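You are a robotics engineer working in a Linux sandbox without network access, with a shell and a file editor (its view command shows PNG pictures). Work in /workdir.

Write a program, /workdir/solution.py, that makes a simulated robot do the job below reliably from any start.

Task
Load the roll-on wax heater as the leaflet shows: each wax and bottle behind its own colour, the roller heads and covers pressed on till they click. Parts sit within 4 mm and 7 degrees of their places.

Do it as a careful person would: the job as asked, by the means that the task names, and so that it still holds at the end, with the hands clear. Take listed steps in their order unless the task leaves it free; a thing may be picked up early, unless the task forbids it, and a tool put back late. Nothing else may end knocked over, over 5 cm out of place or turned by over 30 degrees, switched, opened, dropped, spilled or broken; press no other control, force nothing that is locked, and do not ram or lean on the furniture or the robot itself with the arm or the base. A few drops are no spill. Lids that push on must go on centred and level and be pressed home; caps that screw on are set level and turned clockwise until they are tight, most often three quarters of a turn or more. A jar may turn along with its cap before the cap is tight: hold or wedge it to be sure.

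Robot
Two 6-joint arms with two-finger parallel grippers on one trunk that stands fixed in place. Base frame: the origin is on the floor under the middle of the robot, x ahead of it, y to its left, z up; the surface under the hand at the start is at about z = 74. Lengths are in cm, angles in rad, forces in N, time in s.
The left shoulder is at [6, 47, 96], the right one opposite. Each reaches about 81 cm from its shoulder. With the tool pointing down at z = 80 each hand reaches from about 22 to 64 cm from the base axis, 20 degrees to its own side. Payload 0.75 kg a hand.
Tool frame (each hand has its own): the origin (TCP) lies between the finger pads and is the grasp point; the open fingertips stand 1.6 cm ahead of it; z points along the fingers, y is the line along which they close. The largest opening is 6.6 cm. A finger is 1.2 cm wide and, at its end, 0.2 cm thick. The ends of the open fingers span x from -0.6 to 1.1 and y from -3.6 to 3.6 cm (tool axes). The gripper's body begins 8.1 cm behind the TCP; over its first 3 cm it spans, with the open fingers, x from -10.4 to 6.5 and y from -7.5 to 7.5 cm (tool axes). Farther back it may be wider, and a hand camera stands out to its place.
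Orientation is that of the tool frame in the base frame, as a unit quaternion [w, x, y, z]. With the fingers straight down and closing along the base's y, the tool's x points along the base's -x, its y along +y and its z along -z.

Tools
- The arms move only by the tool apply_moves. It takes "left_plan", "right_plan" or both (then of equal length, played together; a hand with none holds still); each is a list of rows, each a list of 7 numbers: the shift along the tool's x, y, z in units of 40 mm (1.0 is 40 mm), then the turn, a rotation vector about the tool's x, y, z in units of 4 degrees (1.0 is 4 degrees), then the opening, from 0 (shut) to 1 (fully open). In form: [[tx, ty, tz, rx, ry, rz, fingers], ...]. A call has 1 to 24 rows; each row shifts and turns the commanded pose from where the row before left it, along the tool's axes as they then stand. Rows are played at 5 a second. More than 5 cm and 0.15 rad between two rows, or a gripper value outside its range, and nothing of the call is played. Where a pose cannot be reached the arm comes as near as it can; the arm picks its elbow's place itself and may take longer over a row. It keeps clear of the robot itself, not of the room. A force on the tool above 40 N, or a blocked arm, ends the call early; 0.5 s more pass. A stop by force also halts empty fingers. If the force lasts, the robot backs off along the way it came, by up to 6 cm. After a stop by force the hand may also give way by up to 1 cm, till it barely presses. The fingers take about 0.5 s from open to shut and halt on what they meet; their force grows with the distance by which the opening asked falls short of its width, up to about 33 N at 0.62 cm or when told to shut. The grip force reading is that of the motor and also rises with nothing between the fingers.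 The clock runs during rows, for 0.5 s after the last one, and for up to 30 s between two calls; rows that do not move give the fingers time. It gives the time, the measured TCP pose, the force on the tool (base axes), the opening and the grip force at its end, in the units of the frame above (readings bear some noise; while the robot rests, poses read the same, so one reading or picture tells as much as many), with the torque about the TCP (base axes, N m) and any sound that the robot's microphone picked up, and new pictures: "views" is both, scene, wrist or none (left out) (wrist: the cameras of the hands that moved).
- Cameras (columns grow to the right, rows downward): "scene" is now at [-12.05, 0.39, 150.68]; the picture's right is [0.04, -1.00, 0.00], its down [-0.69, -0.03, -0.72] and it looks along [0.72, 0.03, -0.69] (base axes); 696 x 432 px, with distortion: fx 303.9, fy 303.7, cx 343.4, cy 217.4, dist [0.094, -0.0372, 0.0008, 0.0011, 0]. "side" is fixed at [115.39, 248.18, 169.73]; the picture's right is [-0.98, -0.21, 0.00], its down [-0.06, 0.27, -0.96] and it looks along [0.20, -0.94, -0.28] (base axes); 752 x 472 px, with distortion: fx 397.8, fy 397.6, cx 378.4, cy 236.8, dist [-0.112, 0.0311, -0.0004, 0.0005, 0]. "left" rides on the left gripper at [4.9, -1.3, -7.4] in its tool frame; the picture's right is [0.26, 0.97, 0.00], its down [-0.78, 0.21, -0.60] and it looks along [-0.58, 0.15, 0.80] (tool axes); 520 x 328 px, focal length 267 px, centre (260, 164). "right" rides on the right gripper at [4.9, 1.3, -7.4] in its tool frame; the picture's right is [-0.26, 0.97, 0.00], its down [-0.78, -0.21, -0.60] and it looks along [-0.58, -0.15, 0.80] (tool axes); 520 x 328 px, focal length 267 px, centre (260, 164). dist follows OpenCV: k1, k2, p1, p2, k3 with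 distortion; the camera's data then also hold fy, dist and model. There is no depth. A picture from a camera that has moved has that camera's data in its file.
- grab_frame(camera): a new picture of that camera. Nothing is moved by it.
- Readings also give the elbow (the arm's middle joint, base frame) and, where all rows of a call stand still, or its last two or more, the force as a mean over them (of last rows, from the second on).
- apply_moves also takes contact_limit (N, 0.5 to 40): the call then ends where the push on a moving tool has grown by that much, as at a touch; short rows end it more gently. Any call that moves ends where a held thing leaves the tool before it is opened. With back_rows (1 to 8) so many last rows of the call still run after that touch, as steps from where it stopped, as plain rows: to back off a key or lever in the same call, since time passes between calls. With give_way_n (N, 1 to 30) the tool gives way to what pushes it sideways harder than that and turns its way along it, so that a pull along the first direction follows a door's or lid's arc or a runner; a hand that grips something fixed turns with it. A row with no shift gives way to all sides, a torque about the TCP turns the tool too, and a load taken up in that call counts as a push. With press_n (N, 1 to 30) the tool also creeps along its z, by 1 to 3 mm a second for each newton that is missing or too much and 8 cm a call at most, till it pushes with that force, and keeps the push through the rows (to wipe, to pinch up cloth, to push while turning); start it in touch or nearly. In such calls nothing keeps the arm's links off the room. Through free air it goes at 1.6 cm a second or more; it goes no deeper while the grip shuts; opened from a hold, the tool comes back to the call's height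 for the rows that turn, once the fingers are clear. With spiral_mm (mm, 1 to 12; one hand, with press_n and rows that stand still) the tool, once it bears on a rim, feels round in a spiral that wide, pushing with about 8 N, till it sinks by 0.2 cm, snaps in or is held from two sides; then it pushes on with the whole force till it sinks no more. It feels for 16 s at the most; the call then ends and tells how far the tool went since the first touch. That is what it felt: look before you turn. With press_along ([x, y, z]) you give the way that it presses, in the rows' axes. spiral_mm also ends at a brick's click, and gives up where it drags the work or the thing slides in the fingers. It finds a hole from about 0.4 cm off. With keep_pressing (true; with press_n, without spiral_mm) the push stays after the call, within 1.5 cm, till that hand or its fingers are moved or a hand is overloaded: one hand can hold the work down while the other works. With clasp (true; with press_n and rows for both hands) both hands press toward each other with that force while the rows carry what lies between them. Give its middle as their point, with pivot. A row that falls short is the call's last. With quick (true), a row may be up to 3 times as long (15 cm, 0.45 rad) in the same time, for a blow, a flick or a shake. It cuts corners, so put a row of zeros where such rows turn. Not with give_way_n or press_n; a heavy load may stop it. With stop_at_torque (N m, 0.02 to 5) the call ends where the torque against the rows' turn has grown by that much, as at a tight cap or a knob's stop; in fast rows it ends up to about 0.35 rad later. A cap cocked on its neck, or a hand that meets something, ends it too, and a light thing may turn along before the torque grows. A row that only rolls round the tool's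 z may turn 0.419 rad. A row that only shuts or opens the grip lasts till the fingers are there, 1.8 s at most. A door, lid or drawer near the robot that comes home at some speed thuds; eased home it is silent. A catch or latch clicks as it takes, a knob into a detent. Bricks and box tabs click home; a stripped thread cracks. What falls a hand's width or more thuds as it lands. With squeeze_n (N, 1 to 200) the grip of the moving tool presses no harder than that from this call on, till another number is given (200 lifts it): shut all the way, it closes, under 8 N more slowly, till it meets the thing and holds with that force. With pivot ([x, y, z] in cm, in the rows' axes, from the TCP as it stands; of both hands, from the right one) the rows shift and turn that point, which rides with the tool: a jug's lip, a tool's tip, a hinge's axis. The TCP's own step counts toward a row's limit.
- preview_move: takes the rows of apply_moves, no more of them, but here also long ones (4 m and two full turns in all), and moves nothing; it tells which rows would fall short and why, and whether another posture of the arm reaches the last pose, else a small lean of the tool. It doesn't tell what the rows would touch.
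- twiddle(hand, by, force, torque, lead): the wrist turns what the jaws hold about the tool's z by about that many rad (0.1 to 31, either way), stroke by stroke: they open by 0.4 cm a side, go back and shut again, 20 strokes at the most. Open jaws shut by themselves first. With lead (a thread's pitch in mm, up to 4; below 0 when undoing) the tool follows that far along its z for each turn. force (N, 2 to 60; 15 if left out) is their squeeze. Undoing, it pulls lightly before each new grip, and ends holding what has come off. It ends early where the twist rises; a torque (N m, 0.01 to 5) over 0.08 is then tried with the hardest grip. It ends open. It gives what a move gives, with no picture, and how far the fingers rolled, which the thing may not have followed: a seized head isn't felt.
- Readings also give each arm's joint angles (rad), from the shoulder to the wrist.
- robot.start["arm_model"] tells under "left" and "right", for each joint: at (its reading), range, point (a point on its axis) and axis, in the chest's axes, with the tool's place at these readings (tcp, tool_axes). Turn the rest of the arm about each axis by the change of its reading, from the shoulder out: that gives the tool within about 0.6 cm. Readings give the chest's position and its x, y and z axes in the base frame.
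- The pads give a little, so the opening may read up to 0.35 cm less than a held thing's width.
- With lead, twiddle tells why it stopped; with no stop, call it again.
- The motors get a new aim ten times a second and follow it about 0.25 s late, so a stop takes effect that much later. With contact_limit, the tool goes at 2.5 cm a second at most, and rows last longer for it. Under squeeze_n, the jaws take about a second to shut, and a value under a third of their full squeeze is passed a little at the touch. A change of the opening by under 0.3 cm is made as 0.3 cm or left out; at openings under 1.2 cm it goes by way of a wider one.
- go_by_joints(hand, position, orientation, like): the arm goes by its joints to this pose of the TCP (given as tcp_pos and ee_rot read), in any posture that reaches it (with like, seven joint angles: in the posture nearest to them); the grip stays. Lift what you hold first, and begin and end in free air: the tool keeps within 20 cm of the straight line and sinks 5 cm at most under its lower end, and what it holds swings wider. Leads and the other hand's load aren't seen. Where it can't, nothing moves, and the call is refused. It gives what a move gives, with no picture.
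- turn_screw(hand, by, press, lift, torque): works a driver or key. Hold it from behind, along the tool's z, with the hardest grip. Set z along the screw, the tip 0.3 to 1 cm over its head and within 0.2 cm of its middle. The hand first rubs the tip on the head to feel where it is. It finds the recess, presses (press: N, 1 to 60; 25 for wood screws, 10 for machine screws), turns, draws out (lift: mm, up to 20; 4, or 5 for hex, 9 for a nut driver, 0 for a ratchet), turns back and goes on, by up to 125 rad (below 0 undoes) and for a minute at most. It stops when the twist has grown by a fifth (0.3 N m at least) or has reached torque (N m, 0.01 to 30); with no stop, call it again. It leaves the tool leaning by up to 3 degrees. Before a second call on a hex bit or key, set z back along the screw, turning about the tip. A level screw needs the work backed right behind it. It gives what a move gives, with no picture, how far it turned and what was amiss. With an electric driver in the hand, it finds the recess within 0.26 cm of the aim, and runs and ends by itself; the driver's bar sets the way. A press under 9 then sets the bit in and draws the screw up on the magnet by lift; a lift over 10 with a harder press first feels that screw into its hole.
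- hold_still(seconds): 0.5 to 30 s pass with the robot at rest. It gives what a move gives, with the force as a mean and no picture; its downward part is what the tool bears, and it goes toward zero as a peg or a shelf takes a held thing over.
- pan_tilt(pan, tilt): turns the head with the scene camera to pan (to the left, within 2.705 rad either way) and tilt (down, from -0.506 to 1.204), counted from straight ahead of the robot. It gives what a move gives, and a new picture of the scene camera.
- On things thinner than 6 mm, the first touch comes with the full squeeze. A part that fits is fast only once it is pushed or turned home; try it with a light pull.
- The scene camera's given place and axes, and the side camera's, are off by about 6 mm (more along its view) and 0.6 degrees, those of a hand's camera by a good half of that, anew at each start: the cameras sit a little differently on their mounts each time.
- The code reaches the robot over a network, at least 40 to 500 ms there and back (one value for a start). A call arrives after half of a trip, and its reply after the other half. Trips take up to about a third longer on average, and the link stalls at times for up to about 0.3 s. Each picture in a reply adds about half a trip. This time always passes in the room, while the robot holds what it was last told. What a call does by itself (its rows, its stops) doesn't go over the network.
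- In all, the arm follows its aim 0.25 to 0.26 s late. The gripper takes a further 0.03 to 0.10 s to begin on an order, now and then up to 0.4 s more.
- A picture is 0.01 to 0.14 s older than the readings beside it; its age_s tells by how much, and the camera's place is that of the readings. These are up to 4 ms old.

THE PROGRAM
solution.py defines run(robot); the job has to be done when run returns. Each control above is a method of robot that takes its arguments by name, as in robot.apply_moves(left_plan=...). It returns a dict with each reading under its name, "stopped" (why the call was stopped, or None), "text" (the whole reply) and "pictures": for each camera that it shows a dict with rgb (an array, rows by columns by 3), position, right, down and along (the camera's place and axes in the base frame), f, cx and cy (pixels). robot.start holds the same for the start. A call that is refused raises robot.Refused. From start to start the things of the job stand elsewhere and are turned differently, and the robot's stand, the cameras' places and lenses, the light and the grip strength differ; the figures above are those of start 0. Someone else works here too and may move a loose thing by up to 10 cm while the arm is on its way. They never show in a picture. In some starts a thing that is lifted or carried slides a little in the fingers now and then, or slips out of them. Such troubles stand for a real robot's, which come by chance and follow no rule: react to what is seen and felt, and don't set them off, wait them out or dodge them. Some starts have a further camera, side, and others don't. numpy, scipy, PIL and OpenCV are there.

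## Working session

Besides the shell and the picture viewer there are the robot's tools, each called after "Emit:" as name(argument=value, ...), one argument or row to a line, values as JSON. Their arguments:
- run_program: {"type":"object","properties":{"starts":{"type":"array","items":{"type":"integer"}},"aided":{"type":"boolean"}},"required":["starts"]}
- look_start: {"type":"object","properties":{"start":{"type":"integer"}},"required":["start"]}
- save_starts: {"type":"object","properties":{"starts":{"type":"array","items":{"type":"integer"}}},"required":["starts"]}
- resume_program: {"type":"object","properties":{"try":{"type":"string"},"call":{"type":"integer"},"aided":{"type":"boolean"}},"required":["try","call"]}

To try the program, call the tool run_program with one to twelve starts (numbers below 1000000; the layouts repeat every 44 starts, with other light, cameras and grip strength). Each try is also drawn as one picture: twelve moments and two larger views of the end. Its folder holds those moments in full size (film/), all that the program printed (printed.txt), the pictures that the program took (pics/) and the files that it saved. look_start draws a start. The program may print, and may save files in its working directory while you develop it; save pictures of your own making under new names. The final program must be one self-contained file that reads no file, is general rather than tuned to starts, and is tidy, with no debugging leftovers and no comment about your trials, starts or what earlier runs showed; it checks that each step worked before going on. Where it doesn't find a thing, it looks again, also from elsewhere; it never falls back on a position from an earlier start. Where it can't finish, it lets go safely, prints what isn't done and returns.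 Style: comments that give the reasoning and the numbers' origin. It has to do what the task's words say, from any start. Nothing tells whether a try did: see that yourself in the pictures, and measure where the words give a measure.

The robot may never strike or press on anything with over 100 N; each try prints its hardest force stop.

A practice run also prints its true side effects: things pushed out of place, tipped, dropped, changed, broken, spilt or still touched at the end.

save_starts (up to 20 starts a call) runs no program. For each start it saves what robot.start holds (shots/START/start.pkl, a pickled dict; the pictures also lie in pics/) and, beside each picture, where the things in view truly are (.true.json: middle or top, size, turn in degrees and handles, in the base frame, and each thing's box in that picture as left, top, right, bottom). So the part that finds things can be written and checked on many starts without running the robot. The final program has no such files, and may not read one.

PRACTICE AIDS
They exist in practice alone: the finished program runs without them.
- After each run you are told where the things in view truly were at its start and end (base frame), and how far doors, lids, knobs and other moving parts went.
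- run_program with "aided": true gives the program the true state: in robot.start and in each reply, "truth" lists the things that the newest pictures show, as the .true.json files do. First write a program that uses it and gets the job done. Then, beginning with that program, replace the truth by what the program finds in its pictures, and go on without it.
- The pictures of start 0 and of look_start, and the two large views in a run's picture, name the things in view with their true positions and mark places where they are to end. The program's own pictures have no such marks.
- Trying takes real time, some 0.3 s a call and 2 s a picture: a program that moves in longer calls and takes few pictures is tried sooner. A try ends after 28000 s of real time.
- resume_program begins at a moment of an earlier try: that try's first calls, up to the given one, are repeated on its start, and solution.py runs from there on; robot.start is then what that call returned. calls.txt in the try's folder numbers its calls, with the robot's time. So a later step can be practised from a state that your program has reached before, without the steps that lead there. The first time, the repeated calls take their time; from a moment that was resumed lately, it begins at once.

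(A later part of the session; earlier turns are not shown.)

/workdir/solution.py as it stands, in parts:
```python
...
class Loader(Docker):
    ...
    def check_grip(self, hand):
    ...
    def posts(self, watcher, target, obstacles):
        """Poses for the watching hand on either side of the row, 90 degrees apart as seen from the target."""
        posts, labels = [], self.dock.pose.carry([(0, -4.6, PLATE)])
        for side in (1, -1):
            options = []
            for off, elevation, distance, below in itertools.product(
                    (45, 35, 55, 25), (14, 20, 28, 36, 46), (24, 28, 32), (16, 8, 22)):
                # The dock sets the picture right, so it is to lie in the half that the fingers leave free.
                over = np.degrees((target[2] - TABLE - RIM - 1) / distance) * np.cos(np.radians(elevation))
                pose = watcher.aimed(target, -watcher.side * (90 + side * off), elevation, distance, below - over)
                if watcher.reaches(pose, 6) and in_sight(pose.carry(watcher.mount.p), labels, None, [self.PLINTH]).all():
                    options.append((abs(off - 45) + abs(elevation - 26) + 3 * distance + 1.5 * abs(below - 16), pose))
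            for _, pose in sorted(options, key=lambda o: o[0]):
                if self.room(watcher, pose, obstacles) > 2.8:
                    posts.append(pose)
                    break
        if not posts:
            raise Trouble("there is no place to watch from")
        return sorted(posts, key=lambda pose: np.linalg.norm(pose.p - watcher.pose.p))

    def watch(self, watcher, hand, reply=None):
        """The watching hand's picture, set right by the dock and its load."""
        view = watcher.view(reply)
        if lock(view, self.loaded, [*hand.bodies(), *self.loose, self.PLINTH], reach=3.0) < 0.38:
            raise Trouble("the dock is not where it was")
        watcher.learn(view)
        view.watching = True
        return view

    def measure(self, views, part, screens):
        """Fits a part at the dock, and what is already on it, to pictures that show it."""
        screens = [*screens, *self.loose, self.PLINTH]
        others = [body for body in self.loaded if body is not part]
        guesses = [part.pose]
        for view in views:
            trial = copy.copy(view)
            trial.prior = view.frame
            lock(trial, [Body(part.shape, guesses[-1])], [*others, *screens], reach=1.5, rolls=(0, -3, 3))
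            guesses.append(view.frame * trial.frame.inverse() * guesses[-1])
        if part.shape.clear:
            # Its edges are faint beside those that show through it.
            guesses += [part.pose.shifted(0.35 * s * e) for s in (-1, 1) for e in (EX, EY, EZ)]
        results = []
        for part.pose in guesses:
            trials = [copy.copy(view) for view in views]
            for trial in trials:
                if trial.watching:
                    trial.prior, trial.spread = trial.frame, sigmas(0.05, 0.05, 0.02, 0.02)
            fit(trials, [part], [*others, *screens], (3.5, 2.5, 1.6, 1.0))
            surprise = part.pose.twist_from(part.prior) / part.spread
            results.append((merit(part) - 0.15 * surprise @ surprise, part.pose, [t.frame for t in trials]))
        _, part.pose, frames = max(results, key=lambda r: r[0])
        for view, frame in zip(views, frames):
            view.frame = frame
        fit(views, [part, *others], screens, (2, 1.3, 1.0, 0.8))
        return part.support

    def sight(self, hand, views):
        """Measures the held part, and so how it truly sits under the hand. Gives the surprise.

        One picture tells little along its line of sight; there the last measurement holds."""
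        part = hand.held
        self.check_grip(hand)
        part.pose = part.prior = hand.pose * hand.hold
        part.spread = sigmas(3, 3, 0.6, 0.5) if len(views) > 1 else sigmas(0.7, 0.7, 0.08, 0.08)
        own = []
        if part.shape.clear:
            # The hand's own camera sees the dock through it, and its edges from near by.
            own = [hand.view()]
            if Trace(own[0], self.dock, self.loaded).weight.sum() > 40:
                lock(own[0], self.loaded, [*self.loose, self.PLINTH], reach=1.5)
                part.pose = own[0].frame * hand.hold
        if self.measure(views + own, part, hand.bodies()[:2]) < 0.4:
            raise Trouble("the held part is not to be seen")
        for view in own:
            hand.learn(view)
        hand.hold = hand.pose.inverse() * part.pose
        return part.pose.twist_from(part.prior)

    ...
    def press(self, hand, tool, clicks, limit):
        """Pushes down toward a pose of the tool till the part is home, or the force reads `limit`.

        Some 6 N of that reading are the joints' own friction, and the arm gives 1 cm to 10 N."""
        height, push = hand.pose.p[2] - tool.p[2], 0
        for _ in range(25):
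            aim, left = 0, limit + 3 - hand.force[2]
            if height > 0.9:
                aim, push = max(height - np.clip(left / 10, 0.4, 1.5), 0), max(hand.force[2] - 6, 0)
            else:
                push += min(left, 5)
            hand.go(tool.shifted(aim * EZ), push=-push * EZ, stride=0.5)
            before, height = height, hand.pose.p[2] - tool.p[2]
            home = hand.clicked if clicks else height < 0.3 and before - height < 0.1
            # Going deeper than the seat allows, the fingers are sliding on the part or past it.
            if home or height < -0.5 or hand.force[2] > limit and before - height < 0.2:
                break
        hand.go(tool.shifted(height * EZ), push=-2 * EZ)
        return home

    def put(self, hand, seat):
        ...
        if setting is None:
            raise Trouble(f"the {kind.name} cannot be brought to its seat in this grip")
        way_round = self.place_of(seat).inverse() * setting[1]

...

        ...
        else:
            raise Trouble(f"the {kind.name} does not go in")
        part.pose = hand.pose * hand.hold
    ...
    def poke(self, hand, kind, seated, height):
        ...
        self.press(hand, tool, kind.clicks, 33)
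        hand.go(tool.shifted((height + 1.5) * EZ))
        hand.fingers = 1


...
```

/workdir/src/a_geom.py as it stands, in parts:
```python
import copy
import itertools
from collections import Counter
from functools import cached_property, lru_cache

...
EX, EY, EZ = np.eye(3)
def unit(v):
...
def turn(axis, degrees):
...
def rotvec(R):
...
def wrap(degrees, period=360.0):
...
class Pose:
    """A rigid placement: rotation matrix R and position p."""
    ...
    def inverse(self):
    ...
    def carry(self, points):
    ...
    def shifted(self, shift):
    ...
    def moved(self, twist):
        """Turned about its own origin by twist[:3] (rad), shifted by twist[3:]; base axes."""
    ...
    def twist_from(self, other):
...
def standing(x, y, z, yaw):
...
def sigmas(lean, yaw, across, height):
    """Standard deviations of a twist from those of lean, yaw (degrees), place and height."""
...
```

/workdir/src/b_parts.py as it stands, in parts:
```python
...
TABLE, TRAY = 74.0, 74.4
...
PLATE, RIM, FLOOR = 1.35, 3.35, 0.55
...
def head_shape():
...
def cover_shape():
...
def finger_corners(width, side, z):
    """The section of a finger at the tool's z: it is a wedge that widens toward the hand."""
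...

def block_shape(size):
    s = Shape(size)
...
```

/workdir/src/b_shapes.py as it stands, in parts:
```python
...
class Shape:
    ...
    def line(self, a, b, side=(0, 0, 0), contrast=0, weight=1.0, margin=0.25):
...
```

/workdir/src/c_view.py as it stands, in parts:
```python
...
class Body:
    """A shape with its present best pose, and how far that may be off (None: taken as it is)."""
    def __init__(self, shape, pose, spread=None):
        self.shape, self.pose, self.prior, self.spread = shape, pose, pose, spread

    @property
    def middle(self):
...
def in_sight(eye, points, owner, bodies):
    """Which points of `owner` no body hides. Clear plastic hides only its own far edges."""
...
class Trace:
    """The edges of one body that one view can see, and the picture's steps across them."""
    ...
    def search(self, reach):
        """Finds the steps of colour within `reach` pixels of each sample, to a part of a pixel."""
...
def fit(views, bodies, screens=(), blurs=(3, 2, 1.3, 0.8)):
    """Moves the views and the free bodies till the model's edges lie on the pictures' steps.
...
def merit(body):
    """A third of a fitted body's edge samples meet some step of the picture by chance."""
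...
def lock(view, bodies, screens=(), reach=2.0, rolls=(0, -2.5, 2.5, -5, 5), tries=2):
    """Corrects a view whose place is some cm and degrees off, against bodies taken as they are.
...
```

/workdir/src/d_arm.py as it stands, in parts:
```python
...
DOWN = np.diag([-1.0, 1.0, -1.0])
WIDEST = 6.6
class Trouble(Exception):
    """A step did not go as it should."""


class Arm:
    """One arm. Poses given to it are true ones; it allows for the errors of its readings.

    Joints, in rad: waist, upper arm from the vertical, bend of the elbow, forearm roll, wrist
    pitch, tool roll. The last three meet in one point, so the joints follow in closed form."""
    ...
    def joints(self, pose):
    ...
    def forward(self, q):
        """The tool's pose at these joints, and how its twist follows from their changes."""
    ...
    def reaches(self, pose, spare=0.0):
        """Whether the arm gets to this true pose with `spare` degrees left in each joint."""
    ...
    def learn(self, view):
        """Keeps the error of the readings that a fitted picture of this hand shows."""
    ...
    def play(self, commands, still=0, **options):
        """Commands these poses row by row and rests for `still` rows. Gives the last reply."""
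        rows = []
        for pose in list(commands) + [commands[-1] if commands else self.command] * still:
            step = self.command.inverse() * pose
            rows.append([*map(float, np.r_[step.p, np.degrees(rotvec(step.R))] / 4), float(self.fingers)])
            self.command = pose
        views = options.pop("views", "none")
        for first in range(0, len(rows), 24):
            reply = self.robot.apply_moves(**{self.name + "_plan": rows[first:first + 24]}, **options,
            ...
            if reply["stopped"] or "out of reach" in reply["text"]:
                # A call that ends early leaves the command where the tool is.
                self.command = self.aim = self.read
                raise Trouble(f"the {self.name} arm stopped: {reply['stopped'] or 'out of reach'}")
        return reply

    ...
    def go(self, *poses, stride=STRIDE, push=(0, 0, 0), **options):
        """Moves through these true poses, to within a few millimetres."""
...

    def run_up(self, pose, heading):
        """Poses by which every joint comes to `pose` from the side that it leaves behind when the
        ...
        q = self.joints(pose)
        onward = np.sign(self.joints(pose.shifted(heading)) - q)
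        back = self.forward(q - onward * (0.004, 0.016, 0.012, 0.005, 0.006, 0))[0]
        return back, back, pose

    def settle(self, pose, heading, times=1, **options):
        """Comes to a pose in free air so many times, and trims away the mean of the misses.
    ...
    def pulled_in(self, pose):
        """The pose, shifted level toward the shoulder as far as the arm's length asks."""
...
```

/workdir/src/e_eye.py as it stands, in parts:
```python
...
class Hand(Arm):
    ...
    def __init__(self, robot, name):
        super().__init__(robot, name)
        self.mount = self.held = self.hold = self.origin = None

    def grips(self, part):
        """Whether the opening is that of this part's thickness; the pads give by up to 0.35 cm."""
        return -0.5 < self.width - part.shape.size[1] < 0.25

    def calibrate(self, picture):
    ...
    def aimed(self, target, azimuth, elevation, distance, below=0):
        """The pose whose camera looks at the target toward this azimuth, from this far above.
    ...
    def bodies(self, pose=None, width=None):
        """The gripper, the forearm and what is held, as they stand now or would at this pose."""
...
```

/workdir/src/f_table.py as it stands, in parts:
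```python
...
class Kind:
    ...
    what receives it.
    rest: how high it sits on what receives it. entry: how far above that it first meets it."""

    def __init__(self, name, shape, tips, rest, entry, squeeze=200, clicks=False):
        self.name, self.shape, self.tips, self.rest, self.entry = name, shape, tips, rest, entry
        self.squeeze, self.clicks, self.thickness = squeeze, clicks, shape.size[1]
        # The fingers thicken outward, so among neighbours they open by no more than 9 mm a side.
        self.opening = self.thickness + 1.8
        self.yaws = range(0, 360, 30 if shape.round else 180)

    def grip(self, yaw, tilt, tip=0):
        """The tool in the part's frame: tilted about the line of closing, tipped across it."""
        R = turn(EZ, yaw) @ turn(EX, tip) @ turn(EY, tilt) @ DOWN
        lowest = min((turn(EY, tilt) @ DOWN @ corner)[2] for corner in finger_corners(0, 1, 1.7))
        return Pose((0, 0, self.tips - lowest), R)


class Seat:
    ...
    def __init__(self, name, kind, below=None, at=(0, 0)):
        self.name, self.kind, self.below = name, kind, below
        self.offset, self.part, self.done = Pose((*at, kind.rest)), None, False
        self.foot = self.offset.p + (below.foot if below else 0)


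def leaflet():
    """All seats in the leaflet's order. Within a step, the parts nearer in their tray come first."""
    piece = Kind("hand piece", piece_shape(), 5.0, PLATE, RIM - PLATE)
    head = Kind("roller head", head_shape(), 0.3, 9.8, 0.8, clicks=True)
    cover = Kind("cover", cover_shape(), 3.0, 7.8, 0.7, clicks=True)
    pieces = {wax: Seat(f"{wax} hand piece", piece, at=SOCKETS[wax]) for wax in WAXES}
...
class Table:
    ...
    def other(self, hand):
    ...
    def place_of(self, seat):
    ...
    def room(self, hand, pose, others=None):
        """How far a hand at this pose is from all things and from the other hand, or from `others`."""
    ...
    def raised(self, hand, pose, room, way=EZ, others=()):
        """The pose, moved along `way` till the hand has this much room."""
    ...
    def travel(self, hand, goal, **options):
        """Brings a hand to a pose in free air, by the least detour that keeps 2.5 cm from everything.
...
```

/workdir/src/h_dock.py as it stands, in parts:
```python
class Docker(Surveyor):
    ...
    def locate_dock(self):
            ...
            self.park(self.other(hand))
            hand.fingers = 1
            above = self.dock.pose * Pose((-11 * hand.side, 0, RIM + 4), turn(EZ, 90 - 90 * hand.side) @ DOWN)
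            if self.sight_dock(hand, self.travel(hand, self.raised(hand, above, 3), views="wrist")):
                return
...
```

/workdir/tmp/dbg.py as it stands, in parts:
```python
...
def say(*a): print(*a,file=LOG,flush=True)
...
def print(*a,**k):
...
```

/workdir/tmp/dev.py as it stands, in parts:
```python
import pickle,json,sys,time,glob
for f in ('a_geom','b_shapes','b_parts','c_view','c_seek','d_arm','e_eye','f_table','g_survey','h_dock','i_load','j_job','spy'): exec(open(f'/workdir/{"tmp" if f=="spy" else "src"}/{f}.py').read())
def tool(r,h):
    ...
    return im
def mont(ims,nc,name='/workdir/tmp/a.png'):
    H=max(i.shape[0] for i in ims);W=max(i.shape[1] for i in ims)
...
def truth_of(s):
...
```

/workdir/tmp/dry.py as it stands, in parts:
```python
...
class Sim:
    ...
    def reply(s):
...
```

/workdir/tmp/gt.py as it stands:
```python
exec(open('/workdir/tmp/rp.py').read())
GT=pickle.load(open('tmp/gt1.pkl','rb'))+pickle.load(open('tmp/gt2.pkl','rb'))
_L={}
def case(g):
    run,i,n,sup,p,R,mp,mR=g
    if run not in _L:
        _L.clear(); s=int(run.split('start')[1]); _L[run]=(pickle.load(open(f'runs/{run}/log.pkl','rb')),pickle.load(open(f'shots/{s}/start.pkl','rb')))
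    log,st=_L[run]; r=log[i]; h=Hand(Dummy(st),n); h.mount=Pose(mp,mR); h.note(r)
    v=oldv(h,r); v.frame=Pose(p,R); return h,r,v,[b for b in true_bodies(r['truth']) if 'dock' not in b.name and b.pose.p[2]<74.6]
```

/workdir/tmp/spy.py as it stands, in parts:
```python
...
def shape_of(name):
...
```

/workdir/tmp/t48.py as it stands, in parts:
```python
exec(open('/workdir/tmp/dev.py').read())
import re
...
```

```bash
cd /workdir && cp -r src src_bak_2100 && python3 - <<'EOF'
import re
def sub(f,a,b,n=1):
    s=open(f'src/{f}.py').read(); assert s.count(a)>=1,(f,a); open(f'src/{f}.py','w').write(s.replace(a,b) if n==0 else s.replace(a,b,n))
sub('a_geom','import itertools\n','import itertools\nimport re\n')
sub('d_arm','''    """A step did not go as it should."""

''','''    """A step did not go as it should."""


class Contact(Trouble):
    """A move was ended by the force on the tool."""

''')
sub('d_arm','''        rows = []
        for pose in list(commands) + [commands[-1] if commands else self.command] * still:
            step = self.command.inverse() * pose
            rows.append([*map(float, np.r_[step.p, np.degrees(rotvec(step.R))] / 4), float(self.fingers)])
            self.command = pose
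        views = options.pop("views", "none")
''','''        path = [self.command, *commands]
        path += path[-1:] * still
        rows = [[*map(float, np.r_[step.p, np.degrees(rotvec(step.R))] / 4), float(self.fingers)]
                for step in (a.inverse() * b for a, b in itertools.pairwise(path))]
        self.command, views = path[-1], options.pop("views", "none")
''')
sub('d_arm','''                # A call that ends early leaves the command where the tool is.
                self.command = self.aim = self.read
                raise Trouble(f"the {self.name} arm stopped: {reply['stopped'] or 'out of reach'}")
''','''                why = reply["stopped"] or "out of reach"
                # A call that ends early leaves the command where the tool is, or level with it on its way.
                self.command = self.aim = self.read
                row = re.search(r"row (\\d+).*on the row's line", why)
                if row and commands:
                    last = min(first + int(row[1]), len(commands))
                    way = unit(path[last].p - path[last - 1].p)
                    self.command = path[last].shifted(way * (way @ (self.read.p - path[last].p)))
                raise (Contact if "force" in why else Trouble)(f"the {self.name} arm: {why.split(';')[0]}")
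''')
sub('d_arm','''    def run_up(self''','''    def meets(self, *poses, **options):
        """Moves like `go`; gives whether a force ended the move."""
        try:
            self.go(*poses, **options)
        except Contact:
            return True
        return False

    def run_up(self''')
sub('d_arm','''        onward = np.sign(self.joints(pose.shifted(heading)) - q)
        back = self.forward(q - onward * (0.004, 0.016, 0.012, 0.005, 0.006, 0))[0]
''','''        onward = np.r_[np.sign(self.joints(pose.shifted(heading)) - q)[:5], 1]
        back = self.forward(q - onward * (0.004, 0.016, 0.012, 0.005, 0.006, 0.025))[0]
''')
sub('e_eye','''        self.mount = self.held = self.hold = self.origin = None

    def grips(self, part):
        """Whether the opening is that of this part's thickness; the pads give by up to 0.35 cm."""
        return -0.5 < self.width - part.shape.size[1] < 0.25
''','''        self.mount = self.held = self.hold = self.across = None

    @property
    def grips(self):
        """Whether the opening is the width `across` the part; the pads give by up to 0.35 cm."""
        return -0.5 < self.width - self.across < 0.25 and self.width < WIDEST - 0.1
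''')
sub('c_view','''        self.shape, self.pose, self.prior, self.spread = shape, pose, pose, spread
''','''        self.shape, self.pose, self.prior, self.spread = shape, pose, pose, spread
        self.astray = False
''')
sub('f_table','''    rest: how high it sits on what receives it. entry: how far above that it first meets it."""

    def __init__(self, name, shape, tips, rest, entry, squeeze=200, clicks=False):
        self.name, self.shape, self.tips, self.rest, self.entry = name, shape, tips, rest, entry
        self.squeeze, self.clicks, self.thickness = squeeze, clicks, shape.size[1]
        # The fingers thicken outward, so among neighbours they open by no more than 9 mm a side.
        self.opening = self.thickness + 1.8
        self.yaws = range(0, 360, 30 if shape.round else 180)

    def grip(self, yaw, tilt, tip=0):
        """The tool in the part's frame: tilted about the line of closing, tipped across it."""
        R = turn(EZ, yaw) @ turn(EX, tip) @ turn(EY, tilt) @ DOWN
        lowest = min((turn(EY, tilt) @ DOWN @ corner)[2] for corner in finger_corners(0, 1, 1.7))
        return Pose((0, 0, self.tips - lowest), R)
''','''    rest: how high it sits on what receives it. entry: how far above that it first meets it.
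    over: how far above that it is clear of all that it has to pass on the way."""

    def __init__(self, name, shape, tips, rest, entry, over=0, clicks=False):
        self.name, self.shape, self.tips, self.rest = name, shape, tips, rest
        self.entry, self.over, self.clicks, self.thickness = entry, max(over, entry), clicks, shape.size[1]
        # The fingers thicken outward, so among neighbours they open by no more than 9 mm a side.
        self.opening = self.thickness + 1.8
        self.yaws = range(0, 360, 30 if shape.round else 180)

    def grip(self, yaw, tilt, tip=0):
        """The tool in the part's frame: tilted about the line of closing, tipped across it."""
        R = turn(EZ, yaw) @ turn(EX, tip) @ turn(EY, tilt) @ DOWN
        return Pose((0, 0, self.tips - fingertip(turn(EY, tilt) @ DOWN)[2]), R)
''')
sub('f_table','''        self.offset, self.part, self.done = Pose((*at, kind.rest)), None, False
        self.foot = self.offset.p + (below.foot if below else 0)
''','''        self.offset, self.part, self.done = Pose((*at, kind.rest)), None, False
        self.foot = self.offset.p + (below.foot if below else 0)
        # Of the work on it: the hand, its turn at the seat, and the other hand's poses for watching.
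        self.hand = self.attitude = self.posts = None
''')
sub('f_table','head_shape(), 0.3, 9.8, 0.8, clicks=True','head_shape(), 0.3, 9.8, 1.0, clicks=True')
sub('f_table','cover_shape(), 3.0, 7.8, 0.7, clicks=True','cover_shape(), 3.0, 7.8, 0.7, over=5.4, clicks=True')
sub('b_parts','''def block_shape(size):''','''def fingertip(R, width=0):
    """The lowest corner of the fingertips, from the TCP of a tool that is turned like this."""
    return min((R @ corner for side in (-1, 1) for corner in finger_corners(width, side, 1.7)), key=lambda c: c[2])


def block_shape(size):''')
EOF
cat > src/i_load.py <<'EOF'


class Loader(Taker):
    """Puts the parts in their seats. One hand works; the other watches it from the side."""

    def posts(self, watcher, target, obstacles):
        """Poses for the watching hand on either side of the row, 90 degrees apart as seen from the target."""
        posts, labels = [], self.dock.pose.carry([(0, -4.6, PLATE)])
        for side in (1, -1):
            options = []
            for off, elevation, distance, below in itertools.product(
                    (45, 35, 55, 25), (14, 20, 28, 36, 46), (24, 28, 32), (16, 8, 22)):
                # The dock sets the picture right, so it is to lie in the half that the fingers leave free.
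                over = np.degrees((target[2] - TABLE - RIM - 1) / distance) * np.cos(np.radians(elevation))
                pose = watcher.aimed(target, -watcher.side * (90 + side * off), elevation, distance, below - over)
                if watcher.reaches(pose, 6) and in_sight(pose.carry(watcher.mount.p), labels, None, [self.PLINTH]).all():
                    options.append((abs(off - 45) + abs(elevation - 26) + 3 * distance + 1.5 * abs(below - 16), pose))
            for _, pose in sorted(options, key=lambda o: o[0]):
                if self.room(watcher, pose, obstacles) > 2.8:
                    posts.append(pose)
                    break
        if not posts:
            raise Trouble("there is no place to watch from")
        return sorted(posts, key=lambda pose: np.linalg.norm(pose.p - watcher.pose.p))

    def take_post(self, seat):
        watcher = self.other(seat.hand)
        watcher.fingers = 1
        if np.linalg.norm(watcher.pose.p - seat.posts[0].p) > 3:
            self.travel(watcher, seat.posts[0])
        return watcher

    def watch(self, watcher, reply=None):
        """The watching hand's picture, set right by the dock and its load."""
        view = watcher.view(reply)
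        if lock(view, self.loaded, [*self.other(watcher).bodies(), *self.loose, self.PLINTH], reach=3.0) < 0.38:
            raise Trouble("the dock is not where it was")
        watcher.learn(view)
        view.watching = True
        return view

    def look(self, seat, both=True):
        """A picture of the seat from the post that the watcher stands at, or one from each post."""
        watcher = self.take_post(seat)
        views = [self.watch(watcher)]
        if both and len(seat.posts) > 1:
            seat.posts.reverse()
            # The straight way would cut in toward the working hand, so the watcher swings round.
            target = self.place_of(seat).p + (seat.kind.entry + 1) * EZ
            middle = watcher.aimed(target, -90 * watcher.side, 42, 29, 16)
            self.travel(watcher, self.raised(watcher, middle, 3, unit(middle.p - target), seat.hand.bodies()))
            views.append(self.watch(watcher, self.travel(watcher, seat.posts[0], views="wrist")))
        return views

    def measure(self, views, part, screens):
        """Fits a part at the dock, and what is already on it, to pictures that show it."""
        screens = [*screens, *self.loose, self.PLINTH]
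        others = [body for body in self.loaded if body is not part]
        guesses = [part.pose]
        for view in views:
            trial = copy.copy(view)
            trial.prior = view.frame
            lock(trial, [Body(part.shape, guesses[-1])], [*others, *screens], reach=1.5, rolls=(0, -3, 3))
            guesses.append(view.frame * trial.frame.inverse() * guesses[-1])
        if part.shape.clear:
            # Its edges are faint beside those that show through it.
            guesses += [part.pose.shifted(0.35 * s * e) for s in (-1, 1) for e in (EX, EY, EZ)]
        results = []
        for part.pose in guesses:
            trials = [copy.copy(view) for view in views]
            for trial in trials:
                if trial.watching:
                    trial.prior, trial.spread = trial.frame, sigmas(0.05, 0.05, 0.02, 0.02)
            fit(trials, [part], [*others, *screens], (3.5, 2.5, 1.6, 1.0))
            surprise = part.pose.twist_from(part.prior) / part.spread
            results.append((merit(part) - 0.15 * surprise @ surprise, part.pose, [t.frame for t in trials]))
        _, part.pose, frames = max(results, key=lambda r: r[0])
        for view, frame in zip(views, frames):
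            view.frame = frame
        fit(views, [part, *others], screens, (2, 1.3, 1.0, 0.8))
        return part.support

    def sight(self, seat, both=True):
        """Measures the held part, and so how it truly sits under the hand. Gives whether that is
        as it was thought to be, to the 2.5 mm and 2 degrees that the seats' chamfers take up.

        One picture tells little along its line of sight; there the last measurement holds."""
        hand, part = seat.hand, seat.hand.held
        views, own = self.look(seat, both or part.shape.clear), []
        self.check_grip(hand)
        part.pose = part.prior = hand.pose * hand.hold
        part.spread = sigmas(3, 3, 0.6, 0.5) if len(views) > 1 else sigmas(0.7, 0.7, 0.08, 0.08)
        if part.shape.clear:
            # The hand's own camera sees the dock through it, and its edges from near by.
            own = [hand.view()]
            if Trace(own[0], self.dock, self.loaded).weight.sum() > 40:
                lock(own[0], self.loaded, [*self.loose, self.PLINTH], reach=1.5)
                part.pose = own[0].frame * hand.hold
        if self.measure(views + own, part, hand.bodies()[:2]) < 0.4:
            raise Trouble("the held part is not to be seen")
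        for view in own:
            hand.learn(view)
        surprise = part.pose.twist_from(part.prior)
        if part.shape.clear and np.linalg.norm(surprise[:3]) < np.radians(4):
            # Faint edges give its middle well, but its turn only to 1.5 degrees: that is averaged.
            middle, part.pose = part.middle, part.prior.moved(surprise / 2)
            part.pose = part.pose.shifted(middle - part.middle)
            surprise = part.pose.twist_from(part.prior)
        hand.hold = hand.pose.inverse() * part.pose
        return np.linalg.norm(surprise[3:]) < 0.25 and np.linalg.norm(surprise[:3]) < np.radians(2)

    def press(self, hand, tool, clicks, limit):
        """Pushes down toward a pose of the tool till the part is home, or the force reads `limit`.

        Some 6 N of that reading are the joints' own friction, and the arm gives 1 cm to 10 N."""
        height, push = hand.pose.p[2] - tool.p[2], 0
        for _ in range(25):
            aim, left = 0, limit + 3 - hand.force[2]
            if height > 0.9:
                aim, push = max(height - np.clip(left / 10, 0.4, 1.5), 0), max(hand.force[2] - 6, 0)
            else:
                push += min(left, 5)
            if hand.meets(tool.shifted(aim * EZ), push=-push * EZ, stride=0.5):
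                return
            before, height = height, hand.pose.p[2] - tool.p[2]
            home = hand.clicked if clicks else height < 0.3 and before - height < 0.1
            # Going deeper than the seat allows, the fingers are sliding on the part or past it.
            if home or height < -0.5 or hand.force[2] > limit and before - height < 0.2:
                break
        hand.go(tool.shifted(height * EZ), push=-2 * EZ)

    def put(self, hand, seat):
        """Brings the held part into its seat and lets go of it."""
        kind, part = seat.kind, hand.held
        setting = self.setting(hand, seat, hand.hold, spare=2)
        if setting is None:
            raise Trouble(f"the {kind.name} cannot be brought to its seat in this grip")
        way_round = self.place_of(seat).inverse() * setting[1]

        def tool(height=0):
            return (self.place_of(seat) * way_round).shifted(height * EZ) * hand.hold.inverse()

        def line_up(height, both):
            for _ in range(3):
                hand.settle(tool(height), -EZ, 1 if hand.trimmed else 2)
                if self.sight(seat, both):
                    break
                both = True
            return hand.run_up(tool(height), -EZ)

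        def on_rim():
            return not hand.clicked and hand.pose.p[2] - tool().p[2] > kind.entry - 0.32

        first = self.raised(hand, tool(kind.over + 1), 2.0)
        seat.hand, seat.attitude, hand.clicked = hand, tool().R, False
        seat.posts = self.posts(self.other(hand), setting[1].p + (kind.entry + 1) * EZ,
                                hand.bodies(tool(), WIDEST) + hand.bodies(first))
        self.take_post(seat)
        self.travel(hand, first)
        self.sight(seat)
        hand.go(hand.pulled_in(tool(part.pose.p[2] - setting[1].p[2])), stride=1.5)
        hand.go(tool(kind.over + 1.2), stride=1.5, contact_limit=12)
        if kind.over > kind.entry and all(
                hand.meets(*line_up(kind.over + 0.7, True), tool(kind.entry + 1), stride=1.0, contact_limit=12)
                for _ in range(3)):
            # Both ends of a clear cover look alike. One that never passes the roller is shut below.
            hand.hold = hand.hold * Pose(kind.shape.size[2] * EZ, turn(EX, 180))
            raise Trouble(f"the {kind.name} is upside down")
        for attempt in range(5):
            # A part that meets a rim instead of the opening stays behind by the 7 mm of this try.
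            hand.go(*line_up(kind.entry + 0.5, attempt > 0), tool(kind.entry - 0.7), stride=0.5)
            if on_rim():
                hand.go(tool(kind.entry - 0.7), push=-4 * EZ)
            if on_rim():
                self.feel_round(hand, tool(kind.entry - 0.7))
            if not on_rim():
                break
            hand.go(tool(kind.entry + 0.5), stride=0.5)
        else:
            raise Trouble(f"the {kind.name} does not go in")
        self.press(hand, tool(), kind.clicks, 28)
        # If it has slid in the fingers, it is higher than they tell, never lower than its seat.
        part.pose = hand.pose * hand.hold
        part.pose = part.pose.shifted(max(setting[1].p[2] - part.pose.p[2], 0) * EZ)
        hand.grip(kind.opening)
        hand.held, seat.part = None, part

    def feel_round(self, hand, tool):
        """Lets the robot's own spiral search take a part from a rim into the opening beside it."""
        r = hand.play([], still=2, press_n=9, spiral_mm=4, press_along=list(map(float, -hand.pose.R[2])))
        say(r["text"].split("time:")[0], hand.read.twist_from(hand.command))

    def secure(self, seat):
        """Checks that a part sits as it should, and presses it home if it only stands proud.

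        One that is askew or gone counts as loose again."""
        hand, kind, part = seat.hand, seat.kind, seat.part
        for attempt in range(4):
            hand.go(self.raised(hand, hand.pose, 2.5), stride=1.5)
            part.prior, part.spread = part.pose, sigmas(1.5, 2, 0.3, 0.4)
            seen = self.measure(self.look(seat), part, hand.bodies()) > 0.4
            place = self.place_of(seat)
            miss = part.pose.p - place.p
            askew = max(part.pose.lean, 0 if kind.shape.round else abs(wrap(part.pose.yaw - place.yaw, 180)))
            # Three quarters of the task's 4 mm and 7 degrees leave room for the error of measuring.
            in_line = seen and np.linalg.norm(miss[:2]) < 0.3 and askew < 5.2
            if hand.clicked if kind.clicks else in_line and miss[2] < 0.25:
                pose = part.pose if in_line else place
                part.pose = part.prior = standing(*pose.p[:2], place.p[2], pose.yaw)
                part.spread, seat.done = sigmas(0.2, 0.7, 0.04, 0.03), True
                return
            if attempt == 3 or not seen or np.linalg.norm(miss[:2]) > 0.4 or askew > 9:
                break
            self.poke(seat, miss[2])
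            part.pose = part.pose.shifted(-miss[2] * EZ)
        seat.part, part.astray = None, not seen
        self.loose.append(part)
        raise Trouble(f"the {kind.name} does not sit as it should")

    def poke(self, seat, height):
        """Presses on the top of a part that stands `height` above its seat.

        Fingertips 6 mm apart stand firmly on a flat top, and astride the crest of a roller."""
        hand, kind = seat.hand, seat.kind
        top = self.place_of(seat).p + kind.shape.size[2] * EZ
        tool = Pose(top - fingertip(seat.attitude) * (1, 0, 1) * 0, seat.attitude)
        tool = tool.shifted(-seat.attitude @ ((fingertip(seat.attitude) @ seat.attitude) * (1, 0, 1)))
        hand.fingers = 0.6 / WIDEST
        self.travel(hand, self.raised(hand, tool.shifted(height * EZ), 2.5))
        hand.settle(tool.shifted((height + 0.8) * EZ), -EZ)
        self.press(hand, tool, kind.clicks, 33)
        hand.fingers = 1
        hand.go(tool.shifted((height + 1.5) * EZ))
EOF
python3 - <<'EOF'
s=open('/workdir/src/i_load.py').read()
a=s.index("        tool = Pose(top - fingertip"); b=s.index("        hand.fingers = 0.6")
s=s[:a]+'''        corner = fingertip(seat.attitude) @ seat.attitude
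        tool = Pose(top - seat.attitude @ (corner * (1, 0, 1)), seat.attitude)
'''+s[b:]
s=s.replace('''        hand.fingers = 1
        hand.go(tool.shifted((height + 1.5) * EZ))
''','''        hand.go(tool.shifted((height + 1.5) * EZ))
        hand.fingers = 1
''')
open('/workdir/src/i_load.py','w').write(s)
EOF
cat tmp/t37.py
```

```text
exec(open('/workdir/tmp/gt.py').read())
half=int(sys.argv[1]); rng=np.random.default_rng(half); R=[]; t0=time.time()
for g in GT[half::2]:
    if g[3]<.55 or g[4][2]>91 or g[5][2,2]>-.8 or abs(g[4][1])<15 or g[4][0]<40: continue
    h,r,v,B=case(g); true=v.frame
    def off(b):
        d=true.inverse().carry(b.pose.carry((0,0,b.shape.size[2]))); return np.hypot(d[0],d[1])
    b=min(B,key=off); k=B.index(b)
    for x in B: x.spread=sigmas(.2,1,.1,.1)
    fit([v],B,(),(1.3,1,.8)); true=v.frame; rel=true.inverse()*b.pose
    for n in range(4):
        W=Surveyor.__new__(Surveyor); W.dock=None; W.seats=[]; c=rng.normal(size=3)*(.7,.7,0)
        W.loose=[Body(x.shape,standing(*(x.pose.p+c+rng.normal(size=3)*(.2,.2,0)),x.pose.yaw+2*rng.normal()),W.STANDING) for x in B]
        h.error=(np.zeros(3),h.read.R.T@true.R@Rotation.from_rotvec(np.radians(2.2)*rng.normal(size=3)).as_matrix())
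        ok=W.confirm(h,r,W.loose[k]); p=W.loose[k]
        e=(h.pose*rel).twist_from(p.pose); e[2]=0 if p.shape.round else e[2]; top=(h.pose*rel).carry((0,0,p.shape.size[2]))-p.pose.carry((0,0,p.shape.size[2]))
        R.append((ok,np.linalg.norm(top),np.degrees(np.linalg.norm(e[:3]))))
        if not ok or R[-1][1]>.3 or R[-1][2]>3: print(g[:3],p.shape.size,ok,f2(top),tw(e),'c',f2(c))
R=np.array(R); ok=R[:,0]>0; print(len(R),'fail',(~ok).sum(),'bad',(ok&((R[:,1]>.3)|(R[:,2]>3))).sum(),'median',np.median(R[ok],0),'90%',np.percentile(R[ok],90,axis=0),'%.1f s each'%((time.time()-t0)/len(R)))
```

```bash
cd /workdir && cat > tmp/t49.py <<'EOF'
exec(open('/workdir/tmp/dev.py').read().replace("'i_load','j_job',",""))
im=np.full((130*5,90*5,3),255,'u1'); P=lambda p:(int(p[0]*5),int((65-p[1])*5))
names=Counter()
for s in range(40):
    for t in truth_of(s):
        if shape_of(t['name']) and 'dock' not in t['name']: continue
        names[t['name']]+=1
        if t['centre'][2]<73 or t['centre'][2]>90: continue
        c=standing(*t['centre'],t['yaw']).carry(np.array(t['size'])*[[-.5,-.5,0],[.5,-.5,0],[.5,.5,0],[-.5,.5,0]])
        col=(0,0,255) if 'tray' in t['name'] else (255,200,200) if 'dock' in t['name'] else (0,160,0)
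        cv2.polylines(im,[np.array([P(p) for p in c])],True,col,1)
for x in range(10,90,10): cv2.putText(im,str(x),P((x,-63)),0,.4,(0,0,0)); cv2.line(im,P((x,-65)),P((x,65)),(200,200,200))
for y in range(-60,61,10): cv2.putText(im,str(y),P((1,y)),0,.4,(0,0,0)); cv2.line(im,P((8,y)),P((90,y)),(200,200,200))
cv2.imwrite('tmp/a.png',im); print(names)
EOF
python3 tmp/t49.py
```

```text
Counter({'wax heater dock': 40, 'heater tray': 23, 'wax tray': 14})
```

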